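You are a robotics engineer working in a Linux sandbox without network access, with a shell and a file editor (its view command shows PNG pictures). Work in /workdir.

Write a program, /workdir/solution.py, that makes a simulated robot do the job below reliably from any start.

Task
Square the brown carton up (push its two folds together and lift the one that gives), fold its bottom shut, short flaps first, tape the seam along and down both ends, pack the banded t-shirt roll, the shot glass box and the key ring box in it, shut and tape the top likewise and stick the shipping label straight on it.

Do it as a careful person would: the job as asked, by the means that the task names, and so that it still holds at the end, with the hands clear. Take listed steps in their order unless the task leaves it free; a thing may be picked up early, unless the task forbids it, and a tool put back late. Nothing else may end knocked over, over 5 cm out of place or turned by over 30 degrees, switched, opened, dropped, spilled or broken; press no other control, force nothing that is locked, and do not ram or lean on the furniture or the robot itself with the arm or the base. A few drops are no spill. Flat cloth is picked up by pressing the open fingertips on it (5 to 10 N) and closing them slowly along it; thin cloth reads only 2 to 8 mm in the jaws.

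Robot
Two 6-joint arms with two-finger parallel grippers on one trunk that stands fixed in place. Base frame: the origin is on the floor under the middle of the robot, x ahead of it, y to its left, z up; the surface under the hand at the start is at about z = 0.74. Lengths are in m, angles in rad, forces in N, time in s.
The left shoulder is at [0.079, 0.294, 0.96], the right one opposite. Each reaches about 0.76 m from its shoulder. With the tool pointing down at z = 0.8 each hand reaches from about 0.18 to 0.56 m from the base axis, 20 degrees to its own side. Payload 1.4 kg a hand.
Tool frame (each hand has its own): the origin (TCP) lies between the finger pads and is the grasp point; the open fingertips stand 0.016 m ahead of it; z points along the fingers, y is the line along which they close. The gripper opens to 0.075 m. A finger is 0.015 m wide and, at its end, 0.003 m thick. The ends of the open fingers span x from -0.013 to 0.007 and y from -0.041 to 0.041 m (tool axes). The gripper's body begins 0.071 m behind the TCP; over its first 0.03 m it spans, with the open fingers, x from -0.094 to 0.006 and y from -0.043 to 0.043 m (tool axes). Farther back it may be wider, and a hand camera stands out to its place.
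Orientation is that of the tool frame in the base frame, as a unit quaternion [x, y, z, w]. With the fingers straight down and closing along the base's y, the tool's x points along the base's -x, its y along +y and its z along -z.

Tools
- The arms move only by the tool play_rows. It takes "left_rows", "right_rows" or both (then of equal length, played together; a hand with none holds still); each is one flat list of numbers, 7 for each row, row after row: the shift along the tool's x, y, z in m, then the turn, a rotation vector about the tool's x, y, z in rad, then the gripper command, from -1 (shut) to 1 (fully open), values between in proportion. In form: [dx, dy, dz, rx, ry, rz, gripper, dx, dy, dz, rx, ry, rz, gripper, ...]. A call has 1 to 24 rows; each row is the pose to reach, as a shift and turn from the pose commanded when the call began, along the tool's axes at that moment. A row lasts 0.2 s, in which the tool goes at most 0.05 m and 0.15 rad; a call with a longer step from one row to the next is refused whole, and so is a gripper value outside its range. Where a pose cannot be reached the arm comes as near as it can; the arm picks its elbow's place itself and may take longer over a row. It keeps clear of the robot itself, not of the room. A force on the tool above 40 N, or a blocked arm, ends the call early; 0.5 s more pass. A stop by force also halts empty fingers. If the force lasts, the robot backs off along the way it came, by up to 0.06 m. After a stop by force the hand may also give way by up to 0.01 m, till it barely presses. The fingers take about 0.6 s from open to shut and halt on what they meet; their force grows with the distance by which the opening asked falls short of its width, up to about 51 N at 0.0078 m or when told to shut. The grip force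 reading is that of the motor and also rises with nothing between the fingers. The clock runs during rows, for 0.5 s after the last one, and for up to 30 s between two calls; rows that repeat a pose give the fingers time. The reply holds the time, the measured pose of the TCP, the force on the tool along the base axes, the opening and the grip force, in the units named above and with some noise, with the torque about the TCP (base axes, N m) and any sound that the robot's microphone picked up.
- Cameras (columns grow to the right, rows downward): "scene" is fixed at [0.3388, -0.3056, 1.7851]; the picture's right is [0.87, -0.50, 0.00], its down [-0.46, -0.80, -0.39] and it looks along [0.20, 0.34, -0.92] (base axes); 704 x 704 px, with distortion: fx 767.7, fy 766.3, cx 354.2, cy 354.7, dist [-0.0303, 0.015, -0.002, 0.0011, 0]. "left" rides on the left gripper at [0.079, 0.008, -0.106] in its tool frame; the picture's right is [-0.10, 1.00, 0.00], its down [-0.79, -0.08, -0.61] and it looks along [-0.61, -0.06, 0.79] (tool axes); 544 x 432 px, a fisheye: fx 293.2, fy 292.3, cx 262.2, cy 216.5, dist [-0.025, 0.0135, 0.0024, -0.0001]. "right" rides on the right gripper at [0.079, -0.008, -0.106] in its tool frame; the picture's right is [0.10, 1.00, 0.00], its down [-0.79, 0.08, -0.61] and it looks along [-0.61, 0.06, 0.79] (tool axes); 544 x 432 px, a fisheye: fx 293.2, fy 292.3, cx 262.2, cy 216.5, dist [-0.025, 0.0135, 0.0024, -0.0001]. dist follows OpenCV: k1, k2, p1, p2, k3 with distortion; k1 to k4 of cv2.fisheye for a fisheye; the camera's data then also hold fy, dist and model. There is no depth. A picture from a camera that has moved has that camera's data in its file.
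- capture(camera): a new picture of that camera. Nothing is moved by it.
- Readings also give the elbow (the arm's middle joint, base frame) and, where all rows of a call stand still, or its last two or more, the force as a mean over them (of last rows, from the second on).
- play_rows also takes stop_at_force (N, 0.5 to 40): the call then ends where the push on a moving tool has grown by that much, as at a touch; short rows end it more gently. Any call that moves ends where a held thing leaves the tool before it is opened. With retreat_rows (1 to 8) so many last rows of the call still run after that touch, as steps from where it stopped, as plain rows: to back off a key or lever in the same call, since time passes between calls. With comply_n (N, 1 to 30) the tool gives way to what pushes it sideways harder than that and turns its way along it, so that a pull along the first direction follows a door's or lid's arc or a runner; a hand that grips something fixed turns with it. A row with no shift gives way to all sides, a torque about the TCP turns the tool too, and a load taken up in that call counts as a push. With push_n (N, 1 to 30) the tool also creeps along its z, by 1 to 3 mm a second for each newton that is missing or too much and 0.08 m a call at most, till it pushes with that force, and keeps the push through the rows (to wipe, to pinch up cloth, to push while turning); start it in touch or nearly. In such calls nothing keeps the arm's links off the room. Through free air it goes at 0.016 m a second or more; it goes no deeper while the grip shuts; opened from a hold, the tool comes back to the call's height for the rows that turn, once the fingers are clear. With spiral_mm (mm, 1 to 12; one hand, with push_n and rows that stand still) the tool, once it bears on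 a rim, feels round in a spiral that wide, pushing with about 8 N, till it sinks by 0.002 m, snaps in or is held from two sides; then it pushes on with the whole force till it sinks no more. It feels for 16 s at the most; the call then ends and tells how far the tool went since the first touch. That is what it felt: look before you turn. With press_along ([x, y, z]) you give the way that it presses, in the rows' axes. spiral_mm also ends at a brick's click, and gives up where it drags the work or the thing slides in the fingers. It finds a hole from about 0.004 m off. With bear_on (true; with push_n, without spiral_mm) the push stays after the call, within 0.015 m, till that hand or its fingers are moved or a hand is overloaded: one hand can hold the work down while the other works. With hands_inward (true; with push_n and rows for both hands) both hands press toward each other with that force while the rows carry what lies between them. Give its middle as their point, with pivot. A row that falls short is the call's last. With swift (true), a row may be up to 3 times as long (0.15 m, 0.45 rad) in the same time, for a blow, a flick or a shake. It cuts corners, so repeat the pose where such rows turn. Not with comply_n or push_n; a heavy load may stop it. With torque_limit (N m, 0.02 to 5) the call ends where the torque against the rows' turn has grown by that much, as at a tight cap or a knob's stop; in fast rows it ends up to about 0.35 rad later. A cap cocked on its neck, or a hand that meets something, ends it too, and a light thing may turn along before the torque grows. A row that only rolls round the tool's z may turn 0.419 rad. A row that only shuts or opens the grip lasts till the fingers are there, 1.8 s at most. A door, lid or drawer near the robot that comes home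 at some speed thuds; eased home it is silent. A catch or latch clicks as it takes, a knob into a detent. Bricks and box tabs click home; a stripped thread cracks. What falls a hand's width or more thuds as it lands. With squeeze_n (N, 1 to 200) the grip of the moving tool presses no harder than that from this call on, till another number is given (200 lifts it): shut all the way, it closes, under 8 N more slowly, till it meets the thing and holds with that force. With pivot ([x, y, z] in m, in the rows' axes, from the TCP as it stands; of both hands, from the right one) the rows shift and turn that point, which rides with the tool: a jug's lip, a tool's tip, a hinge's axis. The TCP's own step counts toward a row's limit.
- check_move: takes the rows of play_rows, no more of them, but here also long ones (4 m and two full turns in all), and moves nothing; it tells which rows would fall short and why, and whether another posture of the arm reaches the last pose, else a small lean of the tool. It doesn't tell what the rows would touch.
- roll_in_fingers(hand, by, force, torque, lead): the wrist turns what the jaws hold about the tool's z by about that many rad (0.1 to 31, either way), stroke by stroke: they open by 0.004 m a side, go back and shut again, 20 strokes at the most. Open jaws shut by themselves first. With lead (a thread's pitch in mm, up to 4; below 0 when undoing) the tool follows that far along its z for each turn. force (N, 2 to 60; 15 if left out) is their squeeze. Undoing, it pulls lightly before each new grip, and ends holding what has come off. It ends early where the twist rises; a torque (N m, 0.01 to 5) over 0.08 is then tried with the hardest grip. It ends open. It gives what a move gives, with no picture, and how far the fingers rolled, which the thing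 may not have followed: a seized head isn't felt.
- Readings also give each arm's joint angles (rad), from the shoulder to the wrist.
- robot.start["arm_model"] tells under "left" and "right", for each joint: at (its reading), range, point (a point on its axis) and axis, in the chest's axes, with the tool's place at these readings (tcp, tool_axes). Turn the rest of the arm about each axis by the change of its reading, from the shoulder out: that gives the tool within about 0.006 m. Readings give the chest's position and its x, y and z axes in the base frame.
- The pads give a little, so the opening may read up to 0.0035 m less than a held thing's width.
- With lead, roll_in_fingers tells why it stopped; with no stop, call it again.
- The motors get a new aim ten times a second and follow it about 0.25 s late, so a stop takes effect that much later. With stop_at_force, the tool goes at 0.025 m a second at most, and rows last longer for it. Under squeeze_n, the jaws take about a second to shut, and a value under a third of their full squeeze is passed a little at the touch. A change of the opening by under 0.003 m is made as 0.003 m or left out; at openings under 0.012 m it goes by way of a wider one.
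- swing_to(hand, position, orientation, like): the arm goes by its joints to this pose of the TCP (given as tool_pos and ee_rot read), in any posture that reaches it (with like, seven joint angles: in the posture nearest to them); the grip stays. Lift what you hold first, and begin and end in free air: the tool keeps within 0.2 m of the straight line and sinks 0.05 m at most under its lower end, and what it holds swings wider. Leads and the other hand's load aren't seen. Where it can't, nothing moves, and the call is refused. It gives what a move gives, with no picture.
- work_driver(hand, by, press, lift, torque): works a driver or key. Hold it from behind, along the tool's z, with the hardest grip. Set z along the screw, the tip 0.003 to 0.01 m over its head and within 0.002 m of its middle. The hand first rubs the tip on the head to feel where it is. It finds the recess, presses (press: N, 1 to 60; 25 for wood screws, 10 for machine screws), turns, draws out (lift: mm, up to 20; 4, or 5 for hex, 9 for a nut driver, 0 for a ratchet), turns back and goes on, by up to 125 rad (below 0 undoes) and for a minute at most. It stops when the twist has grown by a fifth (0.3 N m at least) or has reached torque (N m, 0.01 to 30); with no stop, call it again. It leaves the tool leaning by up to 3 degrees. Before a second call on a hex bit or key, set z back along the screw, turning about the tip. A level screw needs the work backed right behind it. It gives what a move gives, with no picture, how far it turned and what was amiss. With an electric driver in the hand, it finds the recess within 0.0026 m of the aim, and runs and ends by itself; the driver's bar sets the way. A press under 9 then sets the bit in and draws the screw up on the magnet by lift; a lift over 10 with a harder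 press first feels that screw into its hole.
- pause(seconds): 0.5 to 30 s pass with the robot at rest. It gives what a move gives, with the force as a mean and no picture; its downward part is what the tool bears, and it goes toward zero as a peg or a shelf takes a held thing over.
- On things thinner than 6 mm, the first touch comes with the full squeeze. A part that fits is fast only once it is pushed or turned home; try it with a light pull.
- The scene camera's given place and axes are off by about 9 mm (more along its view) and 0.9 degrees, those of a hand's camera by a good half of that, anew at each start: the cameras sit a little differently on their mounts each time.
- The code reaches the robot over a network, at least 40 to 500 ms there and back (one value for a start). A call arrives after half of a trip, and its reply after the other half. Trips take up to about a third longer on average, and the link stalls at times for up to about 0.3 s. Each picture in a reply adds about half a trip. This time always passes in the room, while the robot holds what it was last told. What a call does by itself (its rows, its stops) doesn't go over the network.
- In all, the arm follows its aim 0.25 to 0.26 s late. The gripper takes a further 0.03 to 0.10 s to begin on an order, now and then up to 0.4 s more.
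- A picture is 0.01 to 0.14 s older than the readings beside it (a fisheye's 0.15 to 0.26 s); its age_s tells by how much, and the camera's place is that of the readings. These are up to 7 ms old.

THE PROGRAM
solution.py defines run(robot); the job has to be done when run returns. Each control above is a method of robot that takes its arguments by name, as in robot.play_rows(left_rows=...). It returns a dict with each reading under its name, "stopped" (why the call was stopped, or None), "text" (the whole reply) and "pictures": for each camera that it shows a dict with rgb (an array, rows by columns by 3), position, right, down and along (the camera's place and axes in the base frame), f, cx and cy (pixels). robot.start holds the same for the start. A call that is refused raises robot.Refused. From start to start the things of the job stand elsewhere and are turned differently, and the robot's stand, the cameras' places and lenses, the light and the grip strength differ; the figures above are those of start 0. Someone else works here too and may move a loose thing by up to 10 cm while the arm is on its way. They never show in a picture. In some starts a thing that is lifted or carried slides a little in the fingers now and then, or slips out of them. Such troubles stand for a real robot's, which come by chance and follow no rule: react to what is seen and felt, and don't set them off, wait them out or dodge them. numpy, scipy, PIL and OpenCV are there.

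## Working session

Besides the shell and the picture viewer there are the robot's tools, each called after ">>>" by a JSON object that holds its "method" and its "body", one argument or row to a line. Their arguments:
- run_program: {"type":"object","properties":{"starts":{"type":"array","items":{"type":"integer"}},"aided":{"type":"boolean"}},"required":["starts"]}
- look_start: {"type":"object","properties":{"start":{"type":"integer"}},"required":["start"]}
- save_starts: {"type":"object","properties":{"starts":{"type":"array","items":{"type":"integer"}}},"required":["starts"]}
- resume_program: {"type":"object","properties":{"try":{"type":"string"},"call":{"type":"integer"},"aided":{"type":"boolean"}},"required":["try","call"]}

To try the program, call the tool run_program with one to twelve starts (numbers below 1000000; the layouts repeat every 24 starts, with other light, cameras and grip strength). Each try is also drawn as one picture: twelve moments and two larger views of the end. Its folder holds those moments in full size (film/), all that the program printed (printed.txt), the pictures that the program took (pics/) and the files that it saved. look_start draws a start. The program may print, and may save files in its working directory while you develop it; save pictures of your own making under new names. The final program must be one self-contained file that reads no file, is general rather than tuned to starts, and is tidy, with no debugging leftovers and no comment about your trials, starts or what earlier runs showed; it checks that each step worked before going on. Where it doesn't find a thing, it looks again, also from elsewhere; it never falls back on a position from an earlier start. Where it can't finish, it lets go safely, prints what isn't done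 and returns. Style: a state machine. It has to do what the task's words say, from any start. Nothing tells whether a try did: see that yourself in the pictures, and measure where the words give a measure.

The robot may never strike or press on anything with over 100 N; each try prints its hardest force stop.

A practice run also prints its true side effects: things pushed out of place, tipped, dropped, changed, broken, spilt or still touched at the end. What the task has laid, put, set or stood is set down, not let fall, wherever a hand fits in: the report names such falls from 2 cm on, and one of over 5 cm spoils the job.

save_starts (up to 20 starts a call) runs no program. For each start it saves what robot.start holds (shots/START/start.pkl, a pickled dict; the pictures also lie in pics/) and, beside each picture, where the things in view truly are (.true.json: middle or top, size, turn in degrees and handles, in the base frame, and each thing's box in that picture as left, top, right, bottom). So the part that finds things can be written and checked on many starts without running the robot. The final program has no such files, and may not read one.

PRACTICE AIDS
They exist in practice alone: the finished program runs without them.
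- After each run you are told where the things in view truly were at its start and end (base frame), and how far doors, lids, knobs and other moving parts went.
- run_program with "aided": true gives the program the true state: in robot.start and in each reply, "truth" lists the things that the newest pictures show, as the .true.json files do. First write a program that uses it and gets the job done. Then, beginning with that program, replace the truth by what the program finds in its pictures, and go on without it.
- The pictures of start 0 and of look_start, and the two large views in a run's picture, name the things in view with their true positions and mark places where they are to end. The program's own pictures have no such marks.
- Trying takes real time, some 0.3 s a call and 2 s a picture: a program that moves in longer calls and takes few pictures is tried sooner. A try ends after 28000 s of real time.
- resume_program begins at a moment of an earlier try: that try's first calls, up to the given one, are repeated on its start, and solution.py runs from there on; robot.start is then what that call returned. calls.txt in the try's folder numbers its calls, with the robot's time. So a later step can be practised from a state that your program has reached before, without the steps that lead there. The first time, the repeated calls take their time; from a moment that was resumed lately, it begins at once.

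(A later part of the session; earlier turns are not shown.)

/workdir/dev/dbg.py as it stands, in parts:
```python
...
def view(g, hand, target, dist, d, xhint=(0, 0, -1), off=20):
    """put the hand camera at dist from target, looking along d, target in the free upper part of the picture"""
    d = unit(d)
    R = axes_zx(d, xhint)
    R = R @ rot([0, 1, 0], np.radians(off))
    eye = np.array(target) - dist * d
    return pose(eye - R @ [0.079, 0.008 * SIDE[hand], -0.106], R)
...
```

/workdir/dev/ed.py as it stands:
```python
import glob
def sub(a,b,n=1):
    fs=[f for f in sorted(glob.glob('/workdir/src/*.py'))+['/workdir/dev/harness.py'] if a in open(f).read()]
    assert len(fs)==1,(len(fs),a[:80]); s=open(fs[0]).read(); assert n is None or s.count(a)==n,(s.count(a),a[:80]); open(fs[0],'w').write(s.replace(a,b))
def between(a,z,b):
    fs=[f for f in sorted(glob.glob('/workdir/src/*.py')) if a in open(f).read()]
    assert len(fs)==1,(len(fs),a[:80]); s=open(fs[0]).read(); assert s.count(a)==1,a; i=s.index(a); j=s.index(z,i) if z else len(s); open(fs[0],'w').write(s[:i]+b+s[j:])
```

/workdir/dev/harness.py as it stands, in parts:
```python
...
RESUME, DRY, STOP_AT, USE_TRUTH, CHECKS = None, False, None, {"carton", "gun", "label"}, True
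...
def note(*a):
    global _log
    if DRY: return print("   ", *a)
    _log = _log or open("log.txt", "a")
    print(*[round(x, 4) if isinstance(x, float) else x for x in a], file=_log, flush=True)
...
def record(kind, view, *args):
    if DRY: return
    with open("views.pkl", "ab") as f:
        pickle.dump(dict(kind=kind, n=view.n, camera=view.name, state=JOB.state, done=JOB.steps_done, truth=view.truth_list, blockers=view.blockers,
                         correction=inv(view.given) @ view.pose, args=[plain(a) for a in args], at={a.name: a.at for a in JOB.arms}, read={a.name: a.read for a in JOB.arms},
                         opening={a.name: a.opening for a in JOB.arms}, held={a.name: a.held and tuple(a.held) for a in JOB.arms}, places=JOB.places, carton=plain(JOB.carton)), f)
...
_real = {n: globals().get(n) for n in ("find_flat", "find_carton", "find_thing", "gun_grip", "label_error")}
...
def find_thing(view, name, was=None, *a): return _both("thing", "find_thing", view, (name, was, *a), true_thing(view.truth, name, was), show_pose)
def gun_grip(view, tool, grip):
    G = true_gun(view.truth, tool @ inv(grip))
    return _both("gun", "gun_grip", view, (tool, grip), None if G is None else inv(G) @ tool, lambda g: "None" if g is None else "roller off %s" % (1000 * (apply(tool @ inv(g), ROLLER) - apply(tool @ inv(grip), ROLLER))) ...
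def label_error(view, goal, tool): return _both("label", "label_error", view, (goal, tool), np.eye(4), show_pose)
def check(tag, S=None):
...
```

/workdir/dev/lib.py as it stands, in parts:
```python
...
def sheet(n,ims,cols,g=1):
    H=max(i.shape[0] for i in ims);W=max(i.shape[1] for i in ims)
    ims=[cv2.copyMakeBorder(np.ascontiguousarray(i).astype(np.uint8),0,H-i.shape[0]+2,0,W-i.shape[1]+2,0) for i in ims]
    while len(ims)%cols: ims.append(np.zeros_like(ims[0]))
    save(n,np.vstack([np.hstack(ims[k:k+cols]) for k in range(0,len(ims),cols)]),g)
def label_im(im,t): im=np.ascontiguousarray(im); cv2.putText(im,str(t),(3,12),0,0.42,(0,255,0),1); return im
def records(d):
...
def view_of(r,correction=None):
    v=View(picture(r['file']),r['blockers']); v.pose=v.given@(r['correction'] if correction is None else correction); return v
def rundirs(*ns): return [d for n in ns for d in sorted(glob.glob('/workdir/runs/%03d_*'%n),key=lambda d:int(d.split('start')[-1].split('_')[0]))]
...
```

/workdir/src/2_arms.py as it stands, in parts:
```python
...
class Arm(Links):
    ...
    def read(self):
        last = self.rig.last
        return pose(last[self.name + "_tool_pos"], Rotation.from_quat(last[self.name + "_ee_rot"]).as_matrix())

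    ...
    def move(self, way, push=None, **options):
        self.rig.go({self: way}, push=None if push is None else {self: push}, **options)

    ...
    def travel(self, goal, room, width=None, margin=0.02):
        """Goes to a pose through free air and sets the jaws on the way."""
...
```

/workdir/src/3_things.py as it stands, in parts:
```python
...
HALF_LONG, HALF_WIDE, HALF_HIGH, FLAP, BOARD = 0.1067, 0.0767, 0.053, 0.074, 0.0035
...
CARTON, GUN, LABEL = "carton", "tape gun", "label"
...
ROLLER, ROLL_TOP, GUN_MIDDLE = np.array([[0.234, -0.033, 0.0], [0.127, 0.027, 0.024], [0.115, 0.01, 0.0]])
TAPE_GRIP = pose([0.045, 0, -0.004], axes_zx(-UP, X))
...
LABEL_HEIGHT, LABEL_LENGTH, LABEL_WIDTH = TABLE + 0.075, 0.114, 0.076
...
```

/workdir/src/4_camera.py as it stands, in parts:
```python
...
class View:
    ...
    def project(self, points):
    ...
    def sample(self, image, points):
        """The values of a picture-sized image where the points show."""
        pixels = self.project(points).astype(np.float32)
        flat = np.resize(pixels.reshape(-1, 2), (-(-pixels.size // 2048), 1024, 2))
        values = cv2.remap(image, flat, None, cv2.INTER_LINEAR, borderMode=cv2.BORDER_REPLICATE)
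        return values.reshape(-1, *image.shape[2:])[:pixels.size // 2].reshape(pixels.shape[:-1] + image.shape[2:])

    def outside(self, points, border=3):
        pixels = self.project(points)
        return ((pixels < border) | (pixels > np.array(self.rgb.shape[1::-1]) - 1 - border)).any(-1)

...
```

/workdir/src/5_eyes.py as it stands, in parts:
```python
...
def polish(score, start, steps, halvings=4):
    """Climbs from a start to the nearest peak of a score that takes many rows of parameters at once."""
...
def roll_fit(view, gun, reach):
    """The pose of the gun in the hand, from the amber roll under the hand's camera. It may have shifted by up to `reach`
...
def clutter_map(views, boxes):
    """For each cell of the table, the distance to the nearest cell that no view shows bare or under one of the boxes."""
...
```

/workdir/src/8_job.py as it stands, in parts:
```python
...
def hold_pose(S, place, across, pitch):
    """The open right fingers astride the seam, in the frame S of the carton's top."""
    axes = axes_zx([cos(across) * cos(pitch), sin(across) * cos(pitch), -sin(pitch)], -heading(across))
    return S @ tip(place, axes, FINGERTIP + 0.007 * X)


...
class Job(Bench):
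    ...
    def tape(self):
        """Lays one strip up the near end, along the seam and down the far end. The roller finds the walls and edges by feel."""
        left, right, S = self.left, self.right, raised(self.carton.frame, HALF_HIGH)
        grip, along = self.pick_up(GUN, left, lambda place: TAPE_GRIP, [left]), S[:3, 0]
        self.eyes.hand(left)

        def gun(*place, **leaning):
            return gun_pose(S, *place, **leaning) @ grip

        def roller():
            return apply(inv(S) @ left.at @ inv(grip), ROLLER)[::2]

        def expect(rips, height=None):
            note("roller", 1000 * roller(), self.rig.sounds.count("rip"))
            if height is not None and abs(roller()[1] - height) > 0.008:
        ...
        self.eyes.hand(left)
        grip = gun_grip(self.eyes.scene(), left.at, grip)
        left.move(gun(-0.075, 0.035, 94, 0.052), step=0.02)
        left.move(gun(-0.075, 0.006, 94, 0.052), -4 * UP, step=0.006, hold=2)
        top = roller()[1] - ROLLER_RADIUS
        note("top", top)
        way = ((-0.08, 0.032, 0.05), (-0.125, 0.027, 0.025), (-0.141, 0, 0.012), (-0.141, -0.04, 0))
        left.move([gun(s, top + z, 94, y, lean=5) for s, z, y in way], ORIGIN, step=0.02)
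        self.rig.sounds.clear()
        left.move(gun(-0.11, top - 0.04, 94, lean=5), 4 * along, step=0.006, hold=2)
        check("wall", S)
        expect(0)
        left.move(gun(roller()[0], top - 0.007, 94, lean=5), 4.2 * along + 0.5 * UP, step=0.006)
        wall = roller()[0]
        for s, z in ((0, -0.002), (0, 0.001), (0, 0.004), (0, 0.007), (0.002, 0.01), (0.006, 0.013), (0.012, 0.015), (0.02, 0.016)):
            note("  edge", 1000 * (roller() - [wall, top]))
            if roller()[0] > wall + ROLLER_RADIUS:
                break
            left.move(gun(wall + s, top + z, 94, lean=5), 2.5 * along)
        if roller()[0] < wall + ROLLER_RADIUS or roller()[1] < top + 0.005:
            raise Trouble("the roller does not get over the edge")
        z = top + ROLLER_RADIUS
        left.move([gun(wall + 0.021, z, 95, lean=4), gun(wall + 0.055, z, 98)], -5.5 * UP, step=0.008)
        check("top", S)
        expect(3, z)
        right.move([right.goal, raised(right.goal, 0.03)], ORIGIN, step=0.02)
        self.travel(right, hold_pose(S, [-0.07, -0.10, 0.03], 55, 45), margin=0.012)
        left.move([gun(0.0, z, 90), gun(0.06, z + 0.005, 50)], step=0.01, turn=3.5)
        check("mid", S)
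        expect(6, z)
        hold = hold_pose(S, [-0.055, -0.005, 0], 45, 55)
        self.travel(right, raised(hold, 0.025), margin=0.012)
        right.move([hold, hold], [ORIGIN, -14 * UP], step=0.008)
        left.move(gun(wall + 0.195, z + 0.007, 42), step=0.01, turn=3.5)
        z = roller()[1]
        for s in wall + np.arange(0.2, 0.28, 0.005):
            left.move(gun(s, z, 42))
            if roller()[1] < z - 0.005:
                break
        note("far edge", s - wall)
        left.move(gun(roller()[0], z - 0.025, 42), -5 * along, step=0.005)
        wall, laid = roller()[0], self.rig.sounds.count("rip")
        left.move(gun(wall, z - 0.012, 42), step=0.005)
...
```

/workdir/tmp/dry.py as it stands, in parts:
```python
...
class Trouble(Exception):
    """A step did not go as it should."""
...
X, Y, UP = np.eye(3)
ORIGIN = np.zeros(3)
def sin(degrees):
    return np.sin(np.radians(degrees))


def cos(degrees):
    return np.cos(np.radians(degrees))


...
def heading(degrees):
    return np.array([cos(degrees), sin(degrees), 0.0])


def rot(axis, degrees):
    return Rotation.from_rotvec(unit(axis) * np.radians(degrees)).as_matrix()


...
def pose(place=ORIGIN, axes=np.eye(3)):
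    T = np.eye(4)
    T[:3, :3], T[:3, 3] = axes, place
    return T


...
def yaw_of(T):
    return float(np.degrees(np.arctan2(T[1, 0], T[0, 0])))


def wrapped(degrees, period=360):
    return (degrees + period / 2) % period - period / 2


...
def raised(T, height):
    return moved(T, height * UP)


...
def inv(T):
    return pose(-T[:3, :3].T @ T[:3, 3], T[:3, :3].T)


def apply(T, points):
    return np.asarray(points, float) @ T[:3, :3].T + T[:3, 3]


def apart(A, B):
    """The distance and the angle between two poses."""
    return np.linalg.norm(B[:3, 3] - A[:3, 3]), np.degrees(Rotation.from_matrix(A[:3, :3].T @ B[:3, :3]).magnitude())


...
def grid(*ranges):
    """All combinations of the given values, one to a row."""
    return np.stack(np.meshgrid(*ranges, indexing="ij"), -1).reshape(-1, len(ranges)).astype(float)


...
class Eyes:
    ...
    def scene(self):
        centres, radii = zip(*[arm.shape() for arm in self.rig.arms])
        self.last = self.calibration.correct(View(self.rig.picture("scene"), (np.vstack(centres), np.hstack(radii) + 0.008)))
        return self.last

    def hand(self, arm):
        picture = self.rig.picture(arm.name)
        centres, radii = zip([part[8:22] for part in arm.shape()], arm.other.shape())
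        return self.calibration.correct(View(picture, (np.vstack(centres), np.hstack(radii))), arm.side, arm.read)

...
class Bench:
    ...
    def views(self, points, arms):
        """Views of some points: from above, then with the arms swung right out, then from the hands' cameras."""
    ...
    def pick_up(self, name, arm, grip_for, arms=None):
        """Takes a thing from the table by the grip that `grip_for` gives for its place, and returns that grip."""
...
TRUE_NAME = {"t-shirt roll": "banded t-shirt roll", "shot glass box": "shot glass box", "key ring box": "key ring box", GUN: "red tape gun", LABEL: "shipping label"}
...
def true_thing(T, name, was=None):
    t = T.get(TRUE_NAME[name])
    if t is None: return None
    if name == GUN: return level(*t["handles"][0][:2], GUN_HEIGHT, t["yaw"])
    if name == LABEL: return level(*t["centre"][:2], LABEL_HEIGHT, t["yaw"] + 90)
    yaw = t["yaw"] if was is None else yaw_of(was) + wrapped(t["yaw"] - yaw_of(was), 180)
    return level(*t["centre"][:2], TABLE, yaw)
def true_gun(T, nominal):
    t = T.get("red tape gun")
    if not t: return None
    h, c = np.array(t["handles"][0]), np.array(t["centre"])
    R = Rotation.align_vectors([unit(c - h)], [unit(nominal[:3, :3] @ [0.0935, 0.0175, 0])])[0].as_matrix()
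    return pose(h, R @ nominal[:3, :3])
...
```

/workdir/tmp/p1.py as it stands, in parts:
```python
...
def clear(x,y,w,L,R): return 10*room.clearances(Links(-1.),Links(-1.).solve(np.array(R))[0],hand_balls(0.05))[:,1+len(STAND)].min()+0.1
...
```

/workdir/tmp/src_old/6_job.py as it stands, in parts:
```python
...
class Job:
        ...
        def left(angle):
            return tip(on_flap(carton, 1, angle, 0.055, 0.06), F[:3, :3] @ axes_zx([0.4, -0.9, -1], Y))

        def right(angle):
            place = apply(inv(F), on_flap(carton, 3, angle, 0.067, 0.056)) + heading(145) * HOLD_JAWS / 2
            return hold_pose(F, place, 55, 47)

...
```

View /workdir/tmp/a.png

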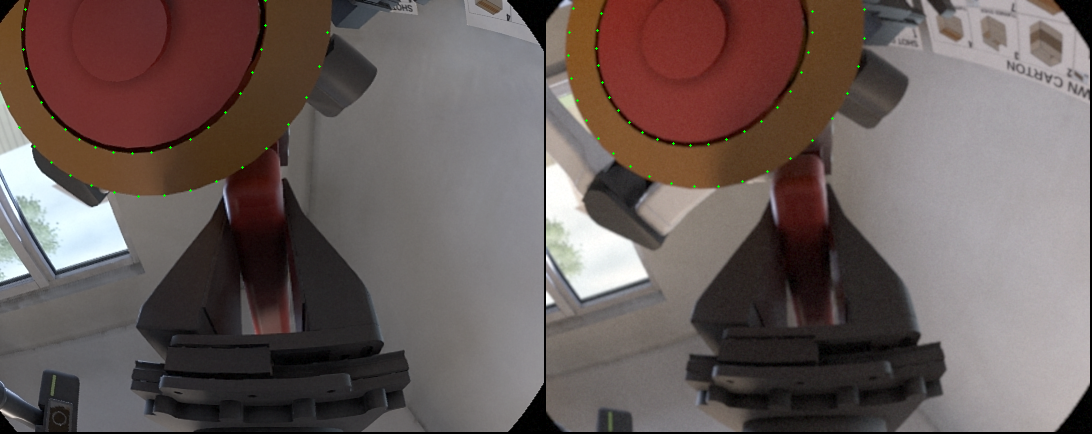

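```bash
cd /workdir && cat > tmp/e.py <<'E'
exec(open('dev/ed.py').read())
between('def roll_fit(','def clutter_map(','''def gun_slip(view, tool):
    """How the amber roll under the hand's camera shows the gun to have slid and turned between the finger pads."""
    gun, ring = tool @ inv(TAPE_GRIP), np.array([heading(a) for a in range(0, 360, 6)])

    def slip(x, y, turn):
        return pose(TAPE_GRIP[:3, 3] + [x, y, 0], rot(Y, turn)) @ pose(-TAPE_GRIP[:3, 3])

    def contrast(slips, width):
        circles = ROLL_TOP + ring[:, None] * np.array([[0.0535 - width], [0.0535 + width]])
        points = np.array([apply(gun @ slip(*numbers), circles) for numbers in slips])
        yellow, shown = view.sample(view.tones, points)[..., 2], ~view.outside(points, 12).any(-1)
        return (np.clip(yellow[..., 0] - yellow[..., 1], -0.3, 0.8) * shown).sum(-1) / (shown.sum(-1) + 3)

    slips = grid(np.linspace(-0.018, 0.018, 13), (-0.002, 0.001), range(-15, 16, 3))
    best = slips[np.argmax(contrast(slips, 0.002))]
    for width in (0.001, 0.0005, 0.00025):
        best, score = polish(lambda tries: contrast(tries, width), best, (width, width, 1000 * width), 3)
    if score < 0.25:
        raise Trouble("the tape gun does not sit in the hand as it should")
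    return slip(*best)


''')
E
python3 tmp/e.py
cat > tmp/g3.py <<'E'
exec(open('dev/lib.py').read())
for d in rundirs(84):
    R=records(d); H=[r for r in R if r['kind']=='view' and r['camera']=='left' and r['state']=='tape' and r['held']['left']]
    GG={r['n']:r for r in R if r['kind']=='gun_grip'}
    for a,b in zip(H[::2],H[1::2]):
        t0=time.time(); s1,s2=[gun_slip(view_of(r),r['at']['left']) for r in (a,b)]; D=inv(s1)@s2
        grip=inv(D)@raised(TAPE_GRIP,0.004)
        T=true_gun(GG[b['n']+1]['T'],b['at']['left']@inv(TAPE_GRIP))
        print(d[-7:],b['n'],(1000*(apply(s1,ROLLER)-ROLLER)).round(1),'moved',(1000*(apply(D,ROLLER)-ROLLER)).round(1),'err',(1000*(apply(grip@inv(b['at']['left'])@T,ROLLER)-ROLLER)).round(0),'%.1fs'%(time.time()-t0))
E
python3 tmp/g3.py
```

```text
_start0 269 [3.4 0.9 1.9] moved [-2.7 -0.8  0.1] err [2. 3. 1.] 0.1s
_start0 315 [0.4 0.3 0.9] moved [-0.4  0.  -0.2] err [-1.  0.  1.] 0.1s
_start0 368 [0.5 0.4 0.8] moved [-0.6 -0.3 -0.2] err [-1.  1.  1.] 0.1s
_start3 255 [ 2.  -1.4 -7.5] moved [ 0.6  0.1 -2.7] err [-0.  2.  1.] 0.1s
_start3 303 [ 2.4 -1.1 -0.6] moved [-0.7  0.1 -2.9] err [2. 4. 5.] 0.1s
_start3 349 [-0.3 -2.7 -4.3] moved [ 2.4  1.4 -3.9] err [-2.  0.  2.] 0.1s
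_start3 402 [ 1.1 -2.  -7. ] moved [ 1.   0.4 -2.1] err [-1.  1. -0.] 0.1s
_start3 585 [ 4.1 -1.3 -1.4] moved [-0.5 -0.3 -4.5] err [2. 2. 5.] 0.1s
_start5 247 [ 0.2 -1.1 -7.6] moved [0.8 0.4 1.1] err [-3.  1. -2.] 0.1s
_start5 293 [ 2.7 -0.7 -6. ] moved [ 0.4 -0.1 -0.4] err [-2.  3. -1.] 0.1s
_start5 339 [ 2.9 -0.1 -7.6] moved [-0.1 -0.9 -0.2] err [-2.  2. -2.] 0.1s
_start5 522 [ 3.6 -0.8 -6.5] moved [-0.9 -0.2  1.9] err [-1. -2. -4.] 0.1s
_start5 575 [ 2.6 -0.4 -4.9] moved [-0.6 -0.4  0.8] err [-1.  2. -2.] 0.1s
_start7 277 [ 2.2 -1.7 -8.9] moved [-0.4  0.   0.6] err [-1. -1. -3.] 0.1s
_start7 330 [ 2.5 -1.2 -7.5] moved [-0.9 -0.2 -0.8] err [ 1.  3. -1.] 0.1s
_start8 249 [ 3.3 -0.3 -0.7] moved [-1.4 -0.7 -0.6] err [0. 0. 5.] 0.1s
_start8 433 [ 2.3 -1.4 -4.1] moved [0.2 0.3 1.9] err [-1. -1.  0.] 0.1s
_start8 485 [ 1.4 -1.8 -7.6] moved [ 1.   0.1 -1.5] err [-1. -2.  3.] 0.1s
_start8 527 [-0.5 -1.4  0.3] moved [  1.3   1.  -22.9] err [-3. -1.  8.] 0.1s
start12 290 [ 4.1 -0.1  2.3] moved [-1.1 -0.2 -3.4] err [3. 2. 4.] 0.1s
start12 477 [3.3 0.4 0.5] moved [-1.  -1.2 -2.4] err [1. 1. 3.] 0.1s
```

```bash
cd /workdir && cat > tmp/e.py <<'E'
exec(open('dev/ed.py').read())
between('def gun_slip(','    gun, ring = tool','''def gun_grip(view, tool):
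    """The grip on the gun, which may have slid and turned between the pads, from the amber roll under the hand's camera."""
''')
sub("    return slip(*best)\n","    return inv(slip(*best)) @ TAPE_GRIP\n")
sub('''        grip, along = self.pick_up(GUN, left, lambda place: TAPE_GRIP, [left]), S[:3, 0]
        self.eyes.hand(left)

''','''        grip, along = raised(self.pick_up(GUN, left, lambda place: TAPE_GRIP, [left]), 0.004), S[:3, 0]

        def check_grip():
            nonlocal grip
            seen = gun_grip(self.eyes.hand(left), left.at)
            if np.linalg.norm(apply(grip @ inv(seen), ROLLER) - ROLLER) > 0.006:
                grip = seen

''')
sub('''        self.eyes.hand(left)
        grip = gun_grip(self.eyes.scene(), left.at, grip)
''','''        check_grip()
''')
sub('''        self.rig.sounds.clear()
''','''        check_grip()
        self.rig.sounds.clear()
''')
sub('''        right.move([right.goal, raised(right.goal, 0.03)], ORIGIN, step=0.02)
        self.travel(right, hold_pose(S, [-0.07, -0.10, 0.03], 55, 45), margin=0.012)
''','''        right.move([right.goal, raised(right.goal, 0.03)], ORIGIN, step=0.02)
        self.travel(right, hold_pose(S, [-0.07, -0.10, 0.03], 55, 45), margin=0.012)
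        check_grip()
''')
sub('''        right.move([hold, hold], [ORIGIN, -14 * UP], step=0.008)
''','''        right.move([hold, hold], [ORIGIN, -14 * UP], step=0.008)
        check_grip()
''')
s=open('dev/harness.py').read(); i=s.index('def gun_grip(view'); j=s.index('def label_error(')
s=s[:i]+'''def gun_grip(view, tool):
    record("gun_grip", view, tool)
    g = TAPE_GRIP if DRY else _real["gun_grip"](view, tool)
    note("  #%d gun_grip: roller off" % view.n, (1000 * (apply(TAPE_GRIP @ inv(g), ROLLER) - ROLLER)).round(1))
    return g
'''+s[j:]
open('dev/harness.py','w').write(s)
E
python3 tmp/e.py
cat > tmp/l1.py <<'E'
exec(open('dev/lib.py').read())
ims=[]
for d in rundirs(82,84):
    R=[r for r in records(d) if r['kind']=='view' and r['state']=='label']
    if not R: continue
    print(d,[(r['n'],r['camera']) for r in R])
    for r in R[-3:]:
        v=view_of(r); im=v.rgb
        if r['camera']=='scene':
            u=v.project(r['carton'][1][:3,3]).astype(int); im=cv2.resize(im[u[1]-130:u[1]+130,u[0]-140:u[0]+140],None,fx=1.45,fy=1.45,interpolation=cv2.INTER_CUBIC)
        else: im=cv2.resize(im,None,fx=0.85,fy=0.85)
        ims.append(label_im(im,r['n']))
sheet('a',ims,3,0.8)
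E
python3 tmp/l1.py
```

```text
/workdir/runs/082_start4 [(468, 'scene'), (469, 'scene'), (475, 'scene'), (476, 'right'), (492, 'scene')]
/workdir/runs/084_start12 [(532, 'scene'), (533, 'scene'), (539, 'scene'), (540, 'right'), (556, 'scene')]
```

View /workdir/tmp/a.png

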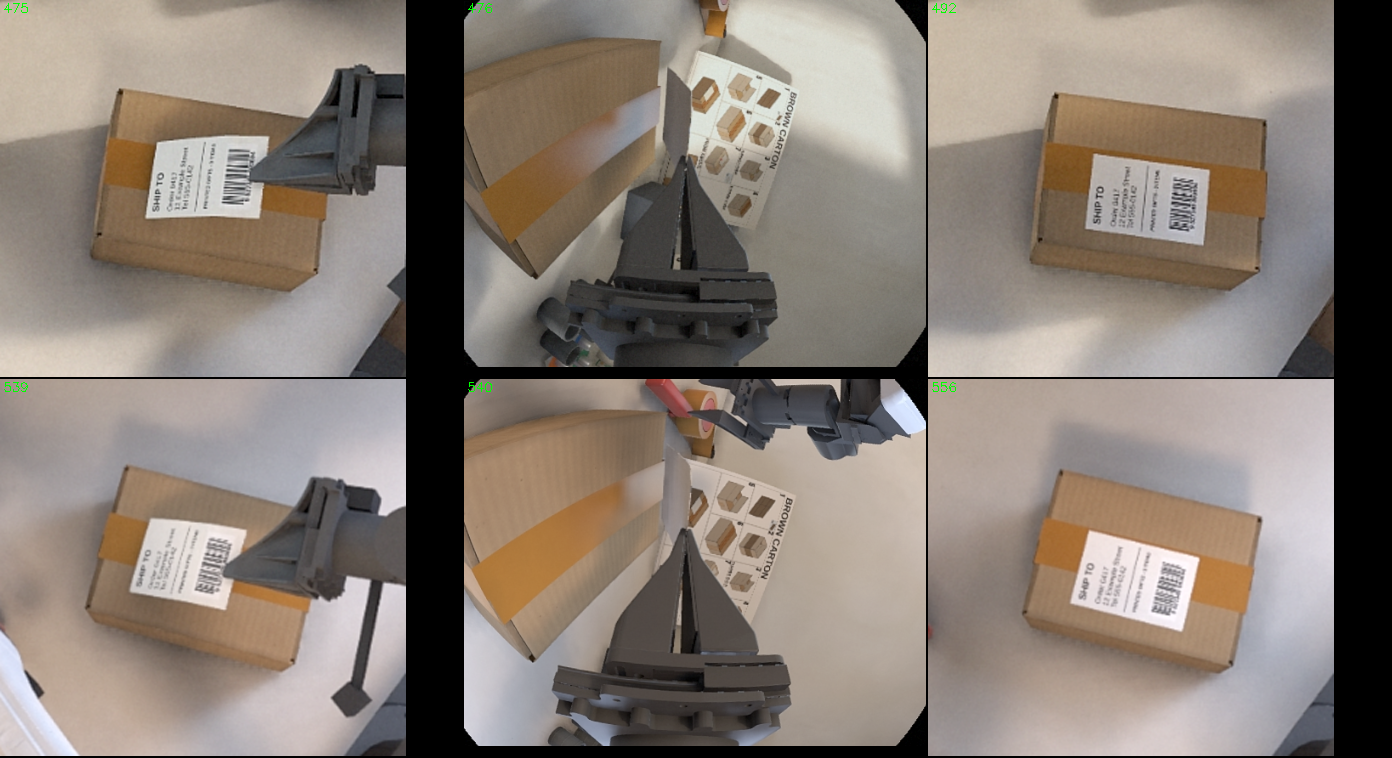

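```bash
cd /workdir && cat > tmp/l2.py <<'E'
exec(open('dev/lib.py').read())
ims=[]
for d in rundirs(82,84):
    R=[r for r in records(d) if r['kind']=='view' and r['state']=='label']
    if not R: continue
    goal=raised(R[-1]['carton'][1],HALF_HIGH)@pose([0,0.022,0])
    hang=goal@pose([LABEL_LENGTH/2-0.095*cos(40),0,0.095*sin(40)+0.025],rot(Y,28))@pose([LABEL_LENGTH/2-0.017,0,0])
    for r,T in ((R[-1],goal),(R[-3],hang),(R[0],R[0]['places'][LABEL])):
        v=view_of(r); g=grid(np.arange(-0.07,0.07,1/3000),np.arange(0.05,-0.05,-1/3000),[0]); im=v.sample(v.rgb,apply(T,g)).reshape(-1,300,3).transpose(1,0,2).copy()
        for x in range(-60,61,20): cv2.putText(im,str(x),(210+3*x-8,295),0,0.35,(0,255,0)); im[280:286,210+3*x]=(0,255,0)
        for y in range(-40,41,20): cv2.putText(im,str(y),(8,153-3*y),0,0.35,(0,255,0)); im[150-3*y,:6]=(0,255,0)
        ims.append(im)
sheet('a',ims,3,1)
E
python3 tmp/l2.py
```

```text
(no output)
```

View /workdir/tmp/a.png

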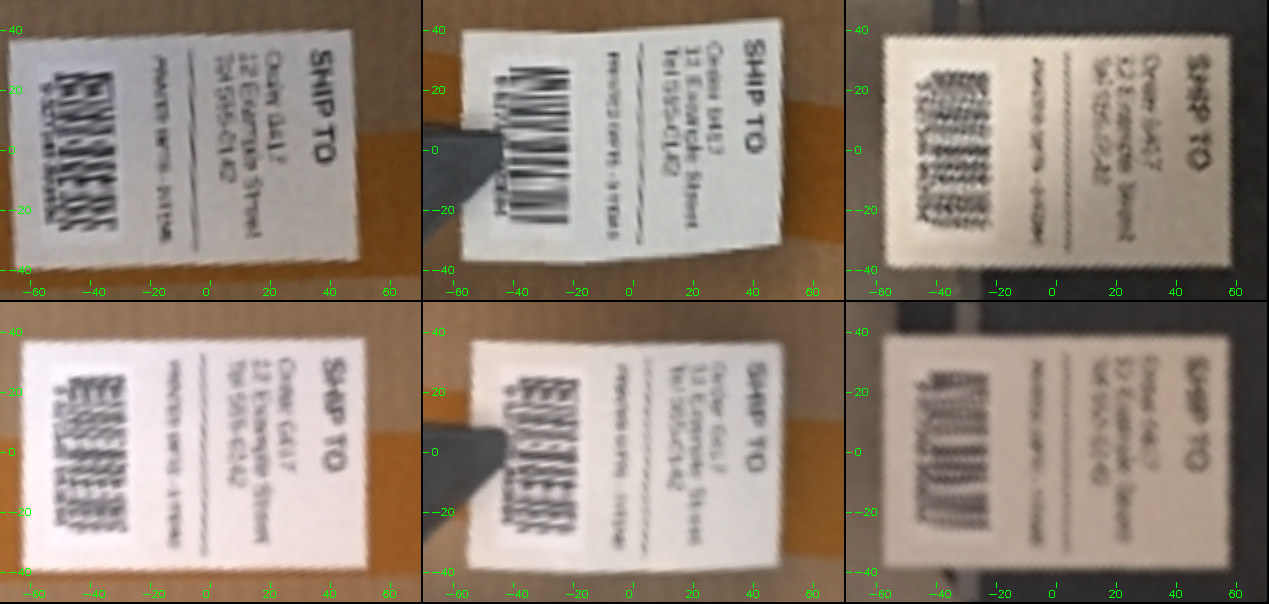

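```bash
cd /workdir && cat > tmp/mv.py <<'E'
exec(open('dev/lib.py').read())
for d in rundirs(*map(int,sys.argv[1:])):
    if not os.path.exists(d+'/views.pkl'): continue
    last={}; touched=set()
    for r in records(d):
        if r['kind']!='view': continue
        for h in r['held'].values():
            if h: touched.add(TRUE_NAME[h[0]])
        for n in (*TRUE_NAME.values(),'brown carton'):
            if n in r['T']:
                c=np.array(r['T'][n]['centre'])
                if n in last and np.linalg.norm(c-last[n][0])>0.012 and r['state'] in ('calibrate','survey','park') :
                    mine=[k for k,v in TRUE_NAME.items() if v==n]
                    if not (mine and mine[0] in r['places'] and r['state']=='park' and np.linalg.norm(r['places'][mine[0]][:2,3]-c[:2])<0.012): print(d[-11:],n,last[n][1],'->',r['n'],r['state'],(1000*(c-last[n][0])).round())
                last[n]=c,r['n']
E
python3 tmp/mv.py 70 71 72 73 74 75 76 77 78 82 84; grep -h "still_there" runs/08[24]_*/log.txt | awk '{ if ($0 ~ /None/) n++; else m++} END {print n, m}'; grep -h "still_there" runs/08[24]_*/log.txt | grep -v None | sed 's/.*still_there//' | awk '{gsub(/[\[\]]/," "); l=$(NF-3); if (l<0.7 || $(NF-2)^2+$(NF-1)^2>36) print}' | head -20; ls runs/084_start12; grep -il "someone\|moved" runs/*/printed.txt runs/*/*.txt 2>/dev/null | head
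```

```text
/084_start8 key ring box 78 -> 88 park [-45.  45.   0.]
084_start12 shot glass box 88 -> 97 park [-344. -311.    0.]
084_start12 key ring box 99 -> 109 park [72. 15.  0.]
2 106
 shot glass box 0.65   1.9 -0.4  0.2 
 tape gun 0.53  -19.9   5.8   2.  
 shot glass box 0.64  3.4 2.4 0.8 
 tape gun 0.56  -11.6   3.9   0.8 
 shot glass box 0.68   3.6 -0.2  0.2 
 tape gun 0.39  -28.3  10.5   5.  
 tape gun 0.69   2.1  1.3 -1.  
 shot glass box 0.64   0.4 -0.2  0.2 
 tape gun 0.88   0.  -7.7  0.8 
 shot glass box 0.66  1.7 0.  1.  
 tape gun 0.81  -7.7  1.5  0.  
 shot glass box 0.68  -1.3  0.4  0.5 
 tape gun 0.59  -8.4  3.2  1.2 
 shot glass box 0.65  0.9 1.7 0.8 
 tape gun 0.53  -17.1   5.8   2.2 
 tape gun 0.6  -18.6   1.3   1.  
 tape gun 0.57   3.   1.5 -0.5 
 shot glass box 0.6   2.4 -0.4  0.8 
 tape gun 0.85  -0.4 -9.2  1.2 
 shot glass box 0.62  0.7 0.9 0.2 
calls.txt
ck_0000_calibrate.pkl
ck_0054_survey.pkl
ck_0061_park.pkl
ck_0072_park.pkl
ck_0084_park.pkl
ck_0096_park.pkl
ck_0107_park.pkl
ck_0119_park.pkl
ck_0119_place_flat.pkl
ck_0120_prise.pkl
ck_0133_place_flat.pkl
ck_0143_prise.pkl
ck_0157_square_up.pkl
ck_0167_stand_up.pkl
ck_0178_fetch_gun.pkl
ck_0193_close.pkl
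ck_0196_fold_short.pkl
ck_0232_latch.pkl
ck_0252_shut_long.pkl
ck_0282_tape.pkl
ck_0331_turn_over.pkl
ck_0342_pack.pkl
ck_0356_pack.pkl
ck_0374_pack.pkl
ck_0387_close.pkl
ck_0387_pack.pkl
ck_0390_fold_short.pkl
ck_0419_latch.pkl
ck_0439_shut_long.pkl
ck_0469_tape.pkl
ck_0518_return_gun.pkl
ck_0531_label.pkl
film
film.png
log.txt
moves.txt
pics
printed.txt
solution.py
views.pkl
```

```bash
cd /workdir && grep -n "" runs/084_start8/log.txt | sed -n '/park #[67]/,/place_flat/p' | cut -c1-170 | head -30; cat > tmp/mv2.py <<'E'
exec(open('dev/lib.py').read())
for d in rundirs(*map(int,sys.argv[1:])):
    if not os.path.exists(d+'/views.pkl'): continue
    for r in records(d):
        if r['kind']=='still_there':
            n,P=r['args']; t=true_thing(r['T'],n,P)
            if t is not None and apart(t,P)[0]>0.009: print(d[-11:],r['n'],r['state'],n,(1000*(t-P)[:3,3]).round(),round(wrapped(yaw_of(t)-yaw_of(P))))
E
python3 tmp/mv2.py 70 71 72 73 74 75 76 77 78 79 80 81 82 84
```

```text
17:== park #61 t=116
18:  #63 scene find_thing t-shirt roll [0.329 0.334 0.74 ] yaw 118.7 | off [-4.4  1.3  0. ] 0.7 (0.3s)
19:== park #63 t=120
20:  #64 scene find_thing shot glass box [ 0.489 -0.222  0.74 ] yaw 15.2 | off [-1.   0.7  0. ] -0.8 (0.3s)
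21:  #66 right still_there shot glass box 0.68 [-3.8  0.2  0.5]
22:spot shot glass box [  0.26  -0.32 -75.  ] 0.041 0.26
23:== park #74 t=144
24:  #76 scene find_thing key ring box [ 0.324 -0.231  0.74 ] yaw -63.5 | off [-1.8 -1.7  0. ] 0.5 (0.4s)
25:  #78 right still_there key ring box 0.91 [1.1 0.8 0.5]
26:** TROUBLE park #80 the key ring box is not in the jaws ['park:1300', 'pick_up:1051']
27:== park #86 t=168
28:  #88 scene find_thing key ring box [ 0.279 -0.185  0.74 ] yaw -65.5 | off [-2.2 -1.1  0. ] 0.5 (0.5s)
29:  #90 right still_there key ring box 0.91 [2.4 2.1 0.2]
30:spot key ring box [ 0.3  -0.42  0.  ] 0.027 0.22
31:== park #98 t=195
32:== place_flat #98 t=195
```

```bash
cd /workdir && for s in 084_start12 084_start0 082_start0; do echo $s; sed -n '/== place_flat/,/== stand_up/p' runs/$s/log.txt | cut -c1-190 | grep -v "^   >>" | head -32; done; grep -n "" runs/084_start12/log.txt | sed -n '/park #96/,/park #107/p' | cut -c1-170
```

```text
084_start12
== place_flat #119 t=224
  #120 scene find_carton true: c [ 0.495 -0.093  0.746] yaw 81.2 up 0.00 shear 88 flaps [0. 0. 0. 0.]
opening room 0.7617 1.048
== prise #120 t=224
slid 0.0102
ledge 0.0077 [np.float64(0.000745802086497882), np.float64(0.0011858124352136512)] [-0.118  0.108  0.008]
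** TROUBLE prise #127 the fingers have missed the ledge ['prise:1387']
== place_flat #133 t=250
  #135 scene find_carton true: c [ 0.499 -0.096  0.746] yaw 80.6 up 0.00 shear 88 flaps [0. 0. 0. 0.]
opening room 0.6467 1.048
  #143 scene find_carton true: c [ 0.451 -0.046  0.746] yaw 80.7 up 0.00 shear 88 flaps [0. 0. 0. 0.]
opening room 1.2264 1.048
== prise #143 t=274
slid 0.007
ledge 0.0016 [np.float64(0.0007861210021429255), np.float64(0.001031317714295099)] [-0.121  0.111  0.002]
lag [ 0.    -0.008 -0.012]
  check up #154 c [ 0.461 -0.032  0.789] yaw 81.0 up -0.03 shear 56 flaps [ 0.  0. -0.  2.] 
  check prised #157 c [ 0.461 -0.043  0.758] yaw 81.0 up -0.00 shear 79 flaps [ 0. -0. -0.  1.] 
== square_up #157 t=304
pin 0.0012
  check over #164 c [0.488 0.081 0.797] yaw 79.9 up 0.00 shear -45 flaps [ 0. -0. -0.  1.] 
  #167 scene find_carton true: c [0.476 0.017 0.817] yaw 80.0 up 0.00 shear 9 flaps [0. 0. 0. 0.]
== stand_up #167 t=328
084_start0
== place_flat #94 t=178
  #95 scene find_carton true: None
  #98 scene find_carton true: None
  #100 left find_carton true: c [0.524 0.056 0.746] yaw 62.3 up 0.00 shear 88 flaps [0. 0. 0. 0.]
opening room 1.1651 1.3
== prise #100 t=188
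slid 0.0056
ledge 0.0016 [np.float64(-0.000809496288607936), np.float64(0.0010707531769111878)] [-0.12   0.109  0.001]
lag [-0.008 -0.015 -0.02 ]
  check up #111 c [0.536 0.06  0.777] yaw 63.5 up -0.06 shear 73 flaps [ 0. -2. -1.  2.] 
  check prised #114 c [0.535 0.056 0.749] yaw 63.2 up 0.00 shear 86 flaps [ 0. -0. -0.  1.] 
== square_up #114 t=220
pin 0.0052
  check over #121 c [0.538 0.051 0.746] yaw 61.6 up 0.00 shear 88 flaps [ 1. -0. -0.  0.] 
  #124 scene find_carton true: c [0.538 0.051 0.746] yaw 61.5 up 0.00 shear 88 flaps [0. 0. 0. 0.]
** TROUBLE square_up #124 the carton has not stayed square ['square_up:1428']
== place_flat #130 t=253
  #132 scene find_carton true: c [0.538 0.051 0.746] yaw 61.4 up 0.00 shear 88 flaps [0. 0. 0. 0.]
opening room 0.8377 1.3
== prise #132 t=255
slid 0.006
ledge 0.0015 [np.float64(-0.0008946349403058385), np.float64(0.0010305700311491472)] [-0.121  0.11   0.001]
lag [-0.007 -0.012 -0.016]
  check up #143 c [0.55  0.061 0.785] yaw 61.7 up -0.01 shear 57 flaps [0. 0. 0. 2.] 
  check prised #146 c [0.545 0.051 0.757] yaw 61.7 up 0.00 shear 80 flaps [ 0. -0. -0.  1.] 
== square_up #146 t=283
pin -0.001
  check over #153 c [0.613 0.162 0.797] yaw 61.3 up 0.00 shear -45 flaps [ 0. -0. -0.  1.] 
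  #156 scene find_carton true: c [0.582 0.104 0.817] yaw 61.5 up 0.00 shear 10 flaps [0. 0. 0. 0.]
== stand_up #156 t=308
082_start0
== place_flat #93 t=174
  #94 scene find_carton true: c [0.561 0.131 0.818] yaw 79.2 up 0.00 shear -0 flaps [0. 0. 0. 0.]
== stand_up #94 t=174
== place_flat #105 t=197
  #106 scene find_carton true: c [0.524 0.056 0.746] yaw 62.2 up 0.00 shear 88 flaps [0. 0. 0. 0.]
opening room 0.5654 1.3
  #114 scene find_carton true: c [0.473 0.058 0.746] yaw 67.0 up 0.00 shear 88 flaps [0. 0. 0. 0.]
opening room 1.2572 1.3
== prise #114 t=218
slid 0.0057
ledge 0.0017 [np.float64(-0.0002504471271445041), np.float64(0.001566214527555898)] [-0.12   0.109  0.001]
lag [-0.007 -0.013 -0.017]
  check up #125 c [0.486 0.069 0.785] yaw 66.9 up -0.00 shear 57 flaps [0. 0. 0. 2.] 
  check prised #128 c [0.482 0.059 0.757] yaw 66.9 up -0.00 shear 80 flaps [ 0. -0. -0.  1.] 
== square_up #128 t=250
pin -0.0004
  check over #135 c [0.539 0.174 0.797] yaw 66.7 up 0.00 shear -45 flaps [ 0. -0. -0.  1.] 
  #138 scene find_carton true: c [0.514 0.114 0.817] yaw 66.5 up 0.00 shear 9 flaps [0. 0. 0. 0.]
== stand_up #138 t=274
30:== park #96 t=180
31:  #97 scene find_thing key ring box [ 0.305 -0.321  0.74 ] yaw -178.8 | off [-4.6 -0.2  0. ] -0.8 (0.4s)
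32:  #99 right still_there key ring box 0.9 [ 3.6 -0.7  0.8]
33:** TROUBLE park #101 the key ring box is not in the jaws ['park:1300', 'pick_up:1051']
34:== park #107 t=201
```

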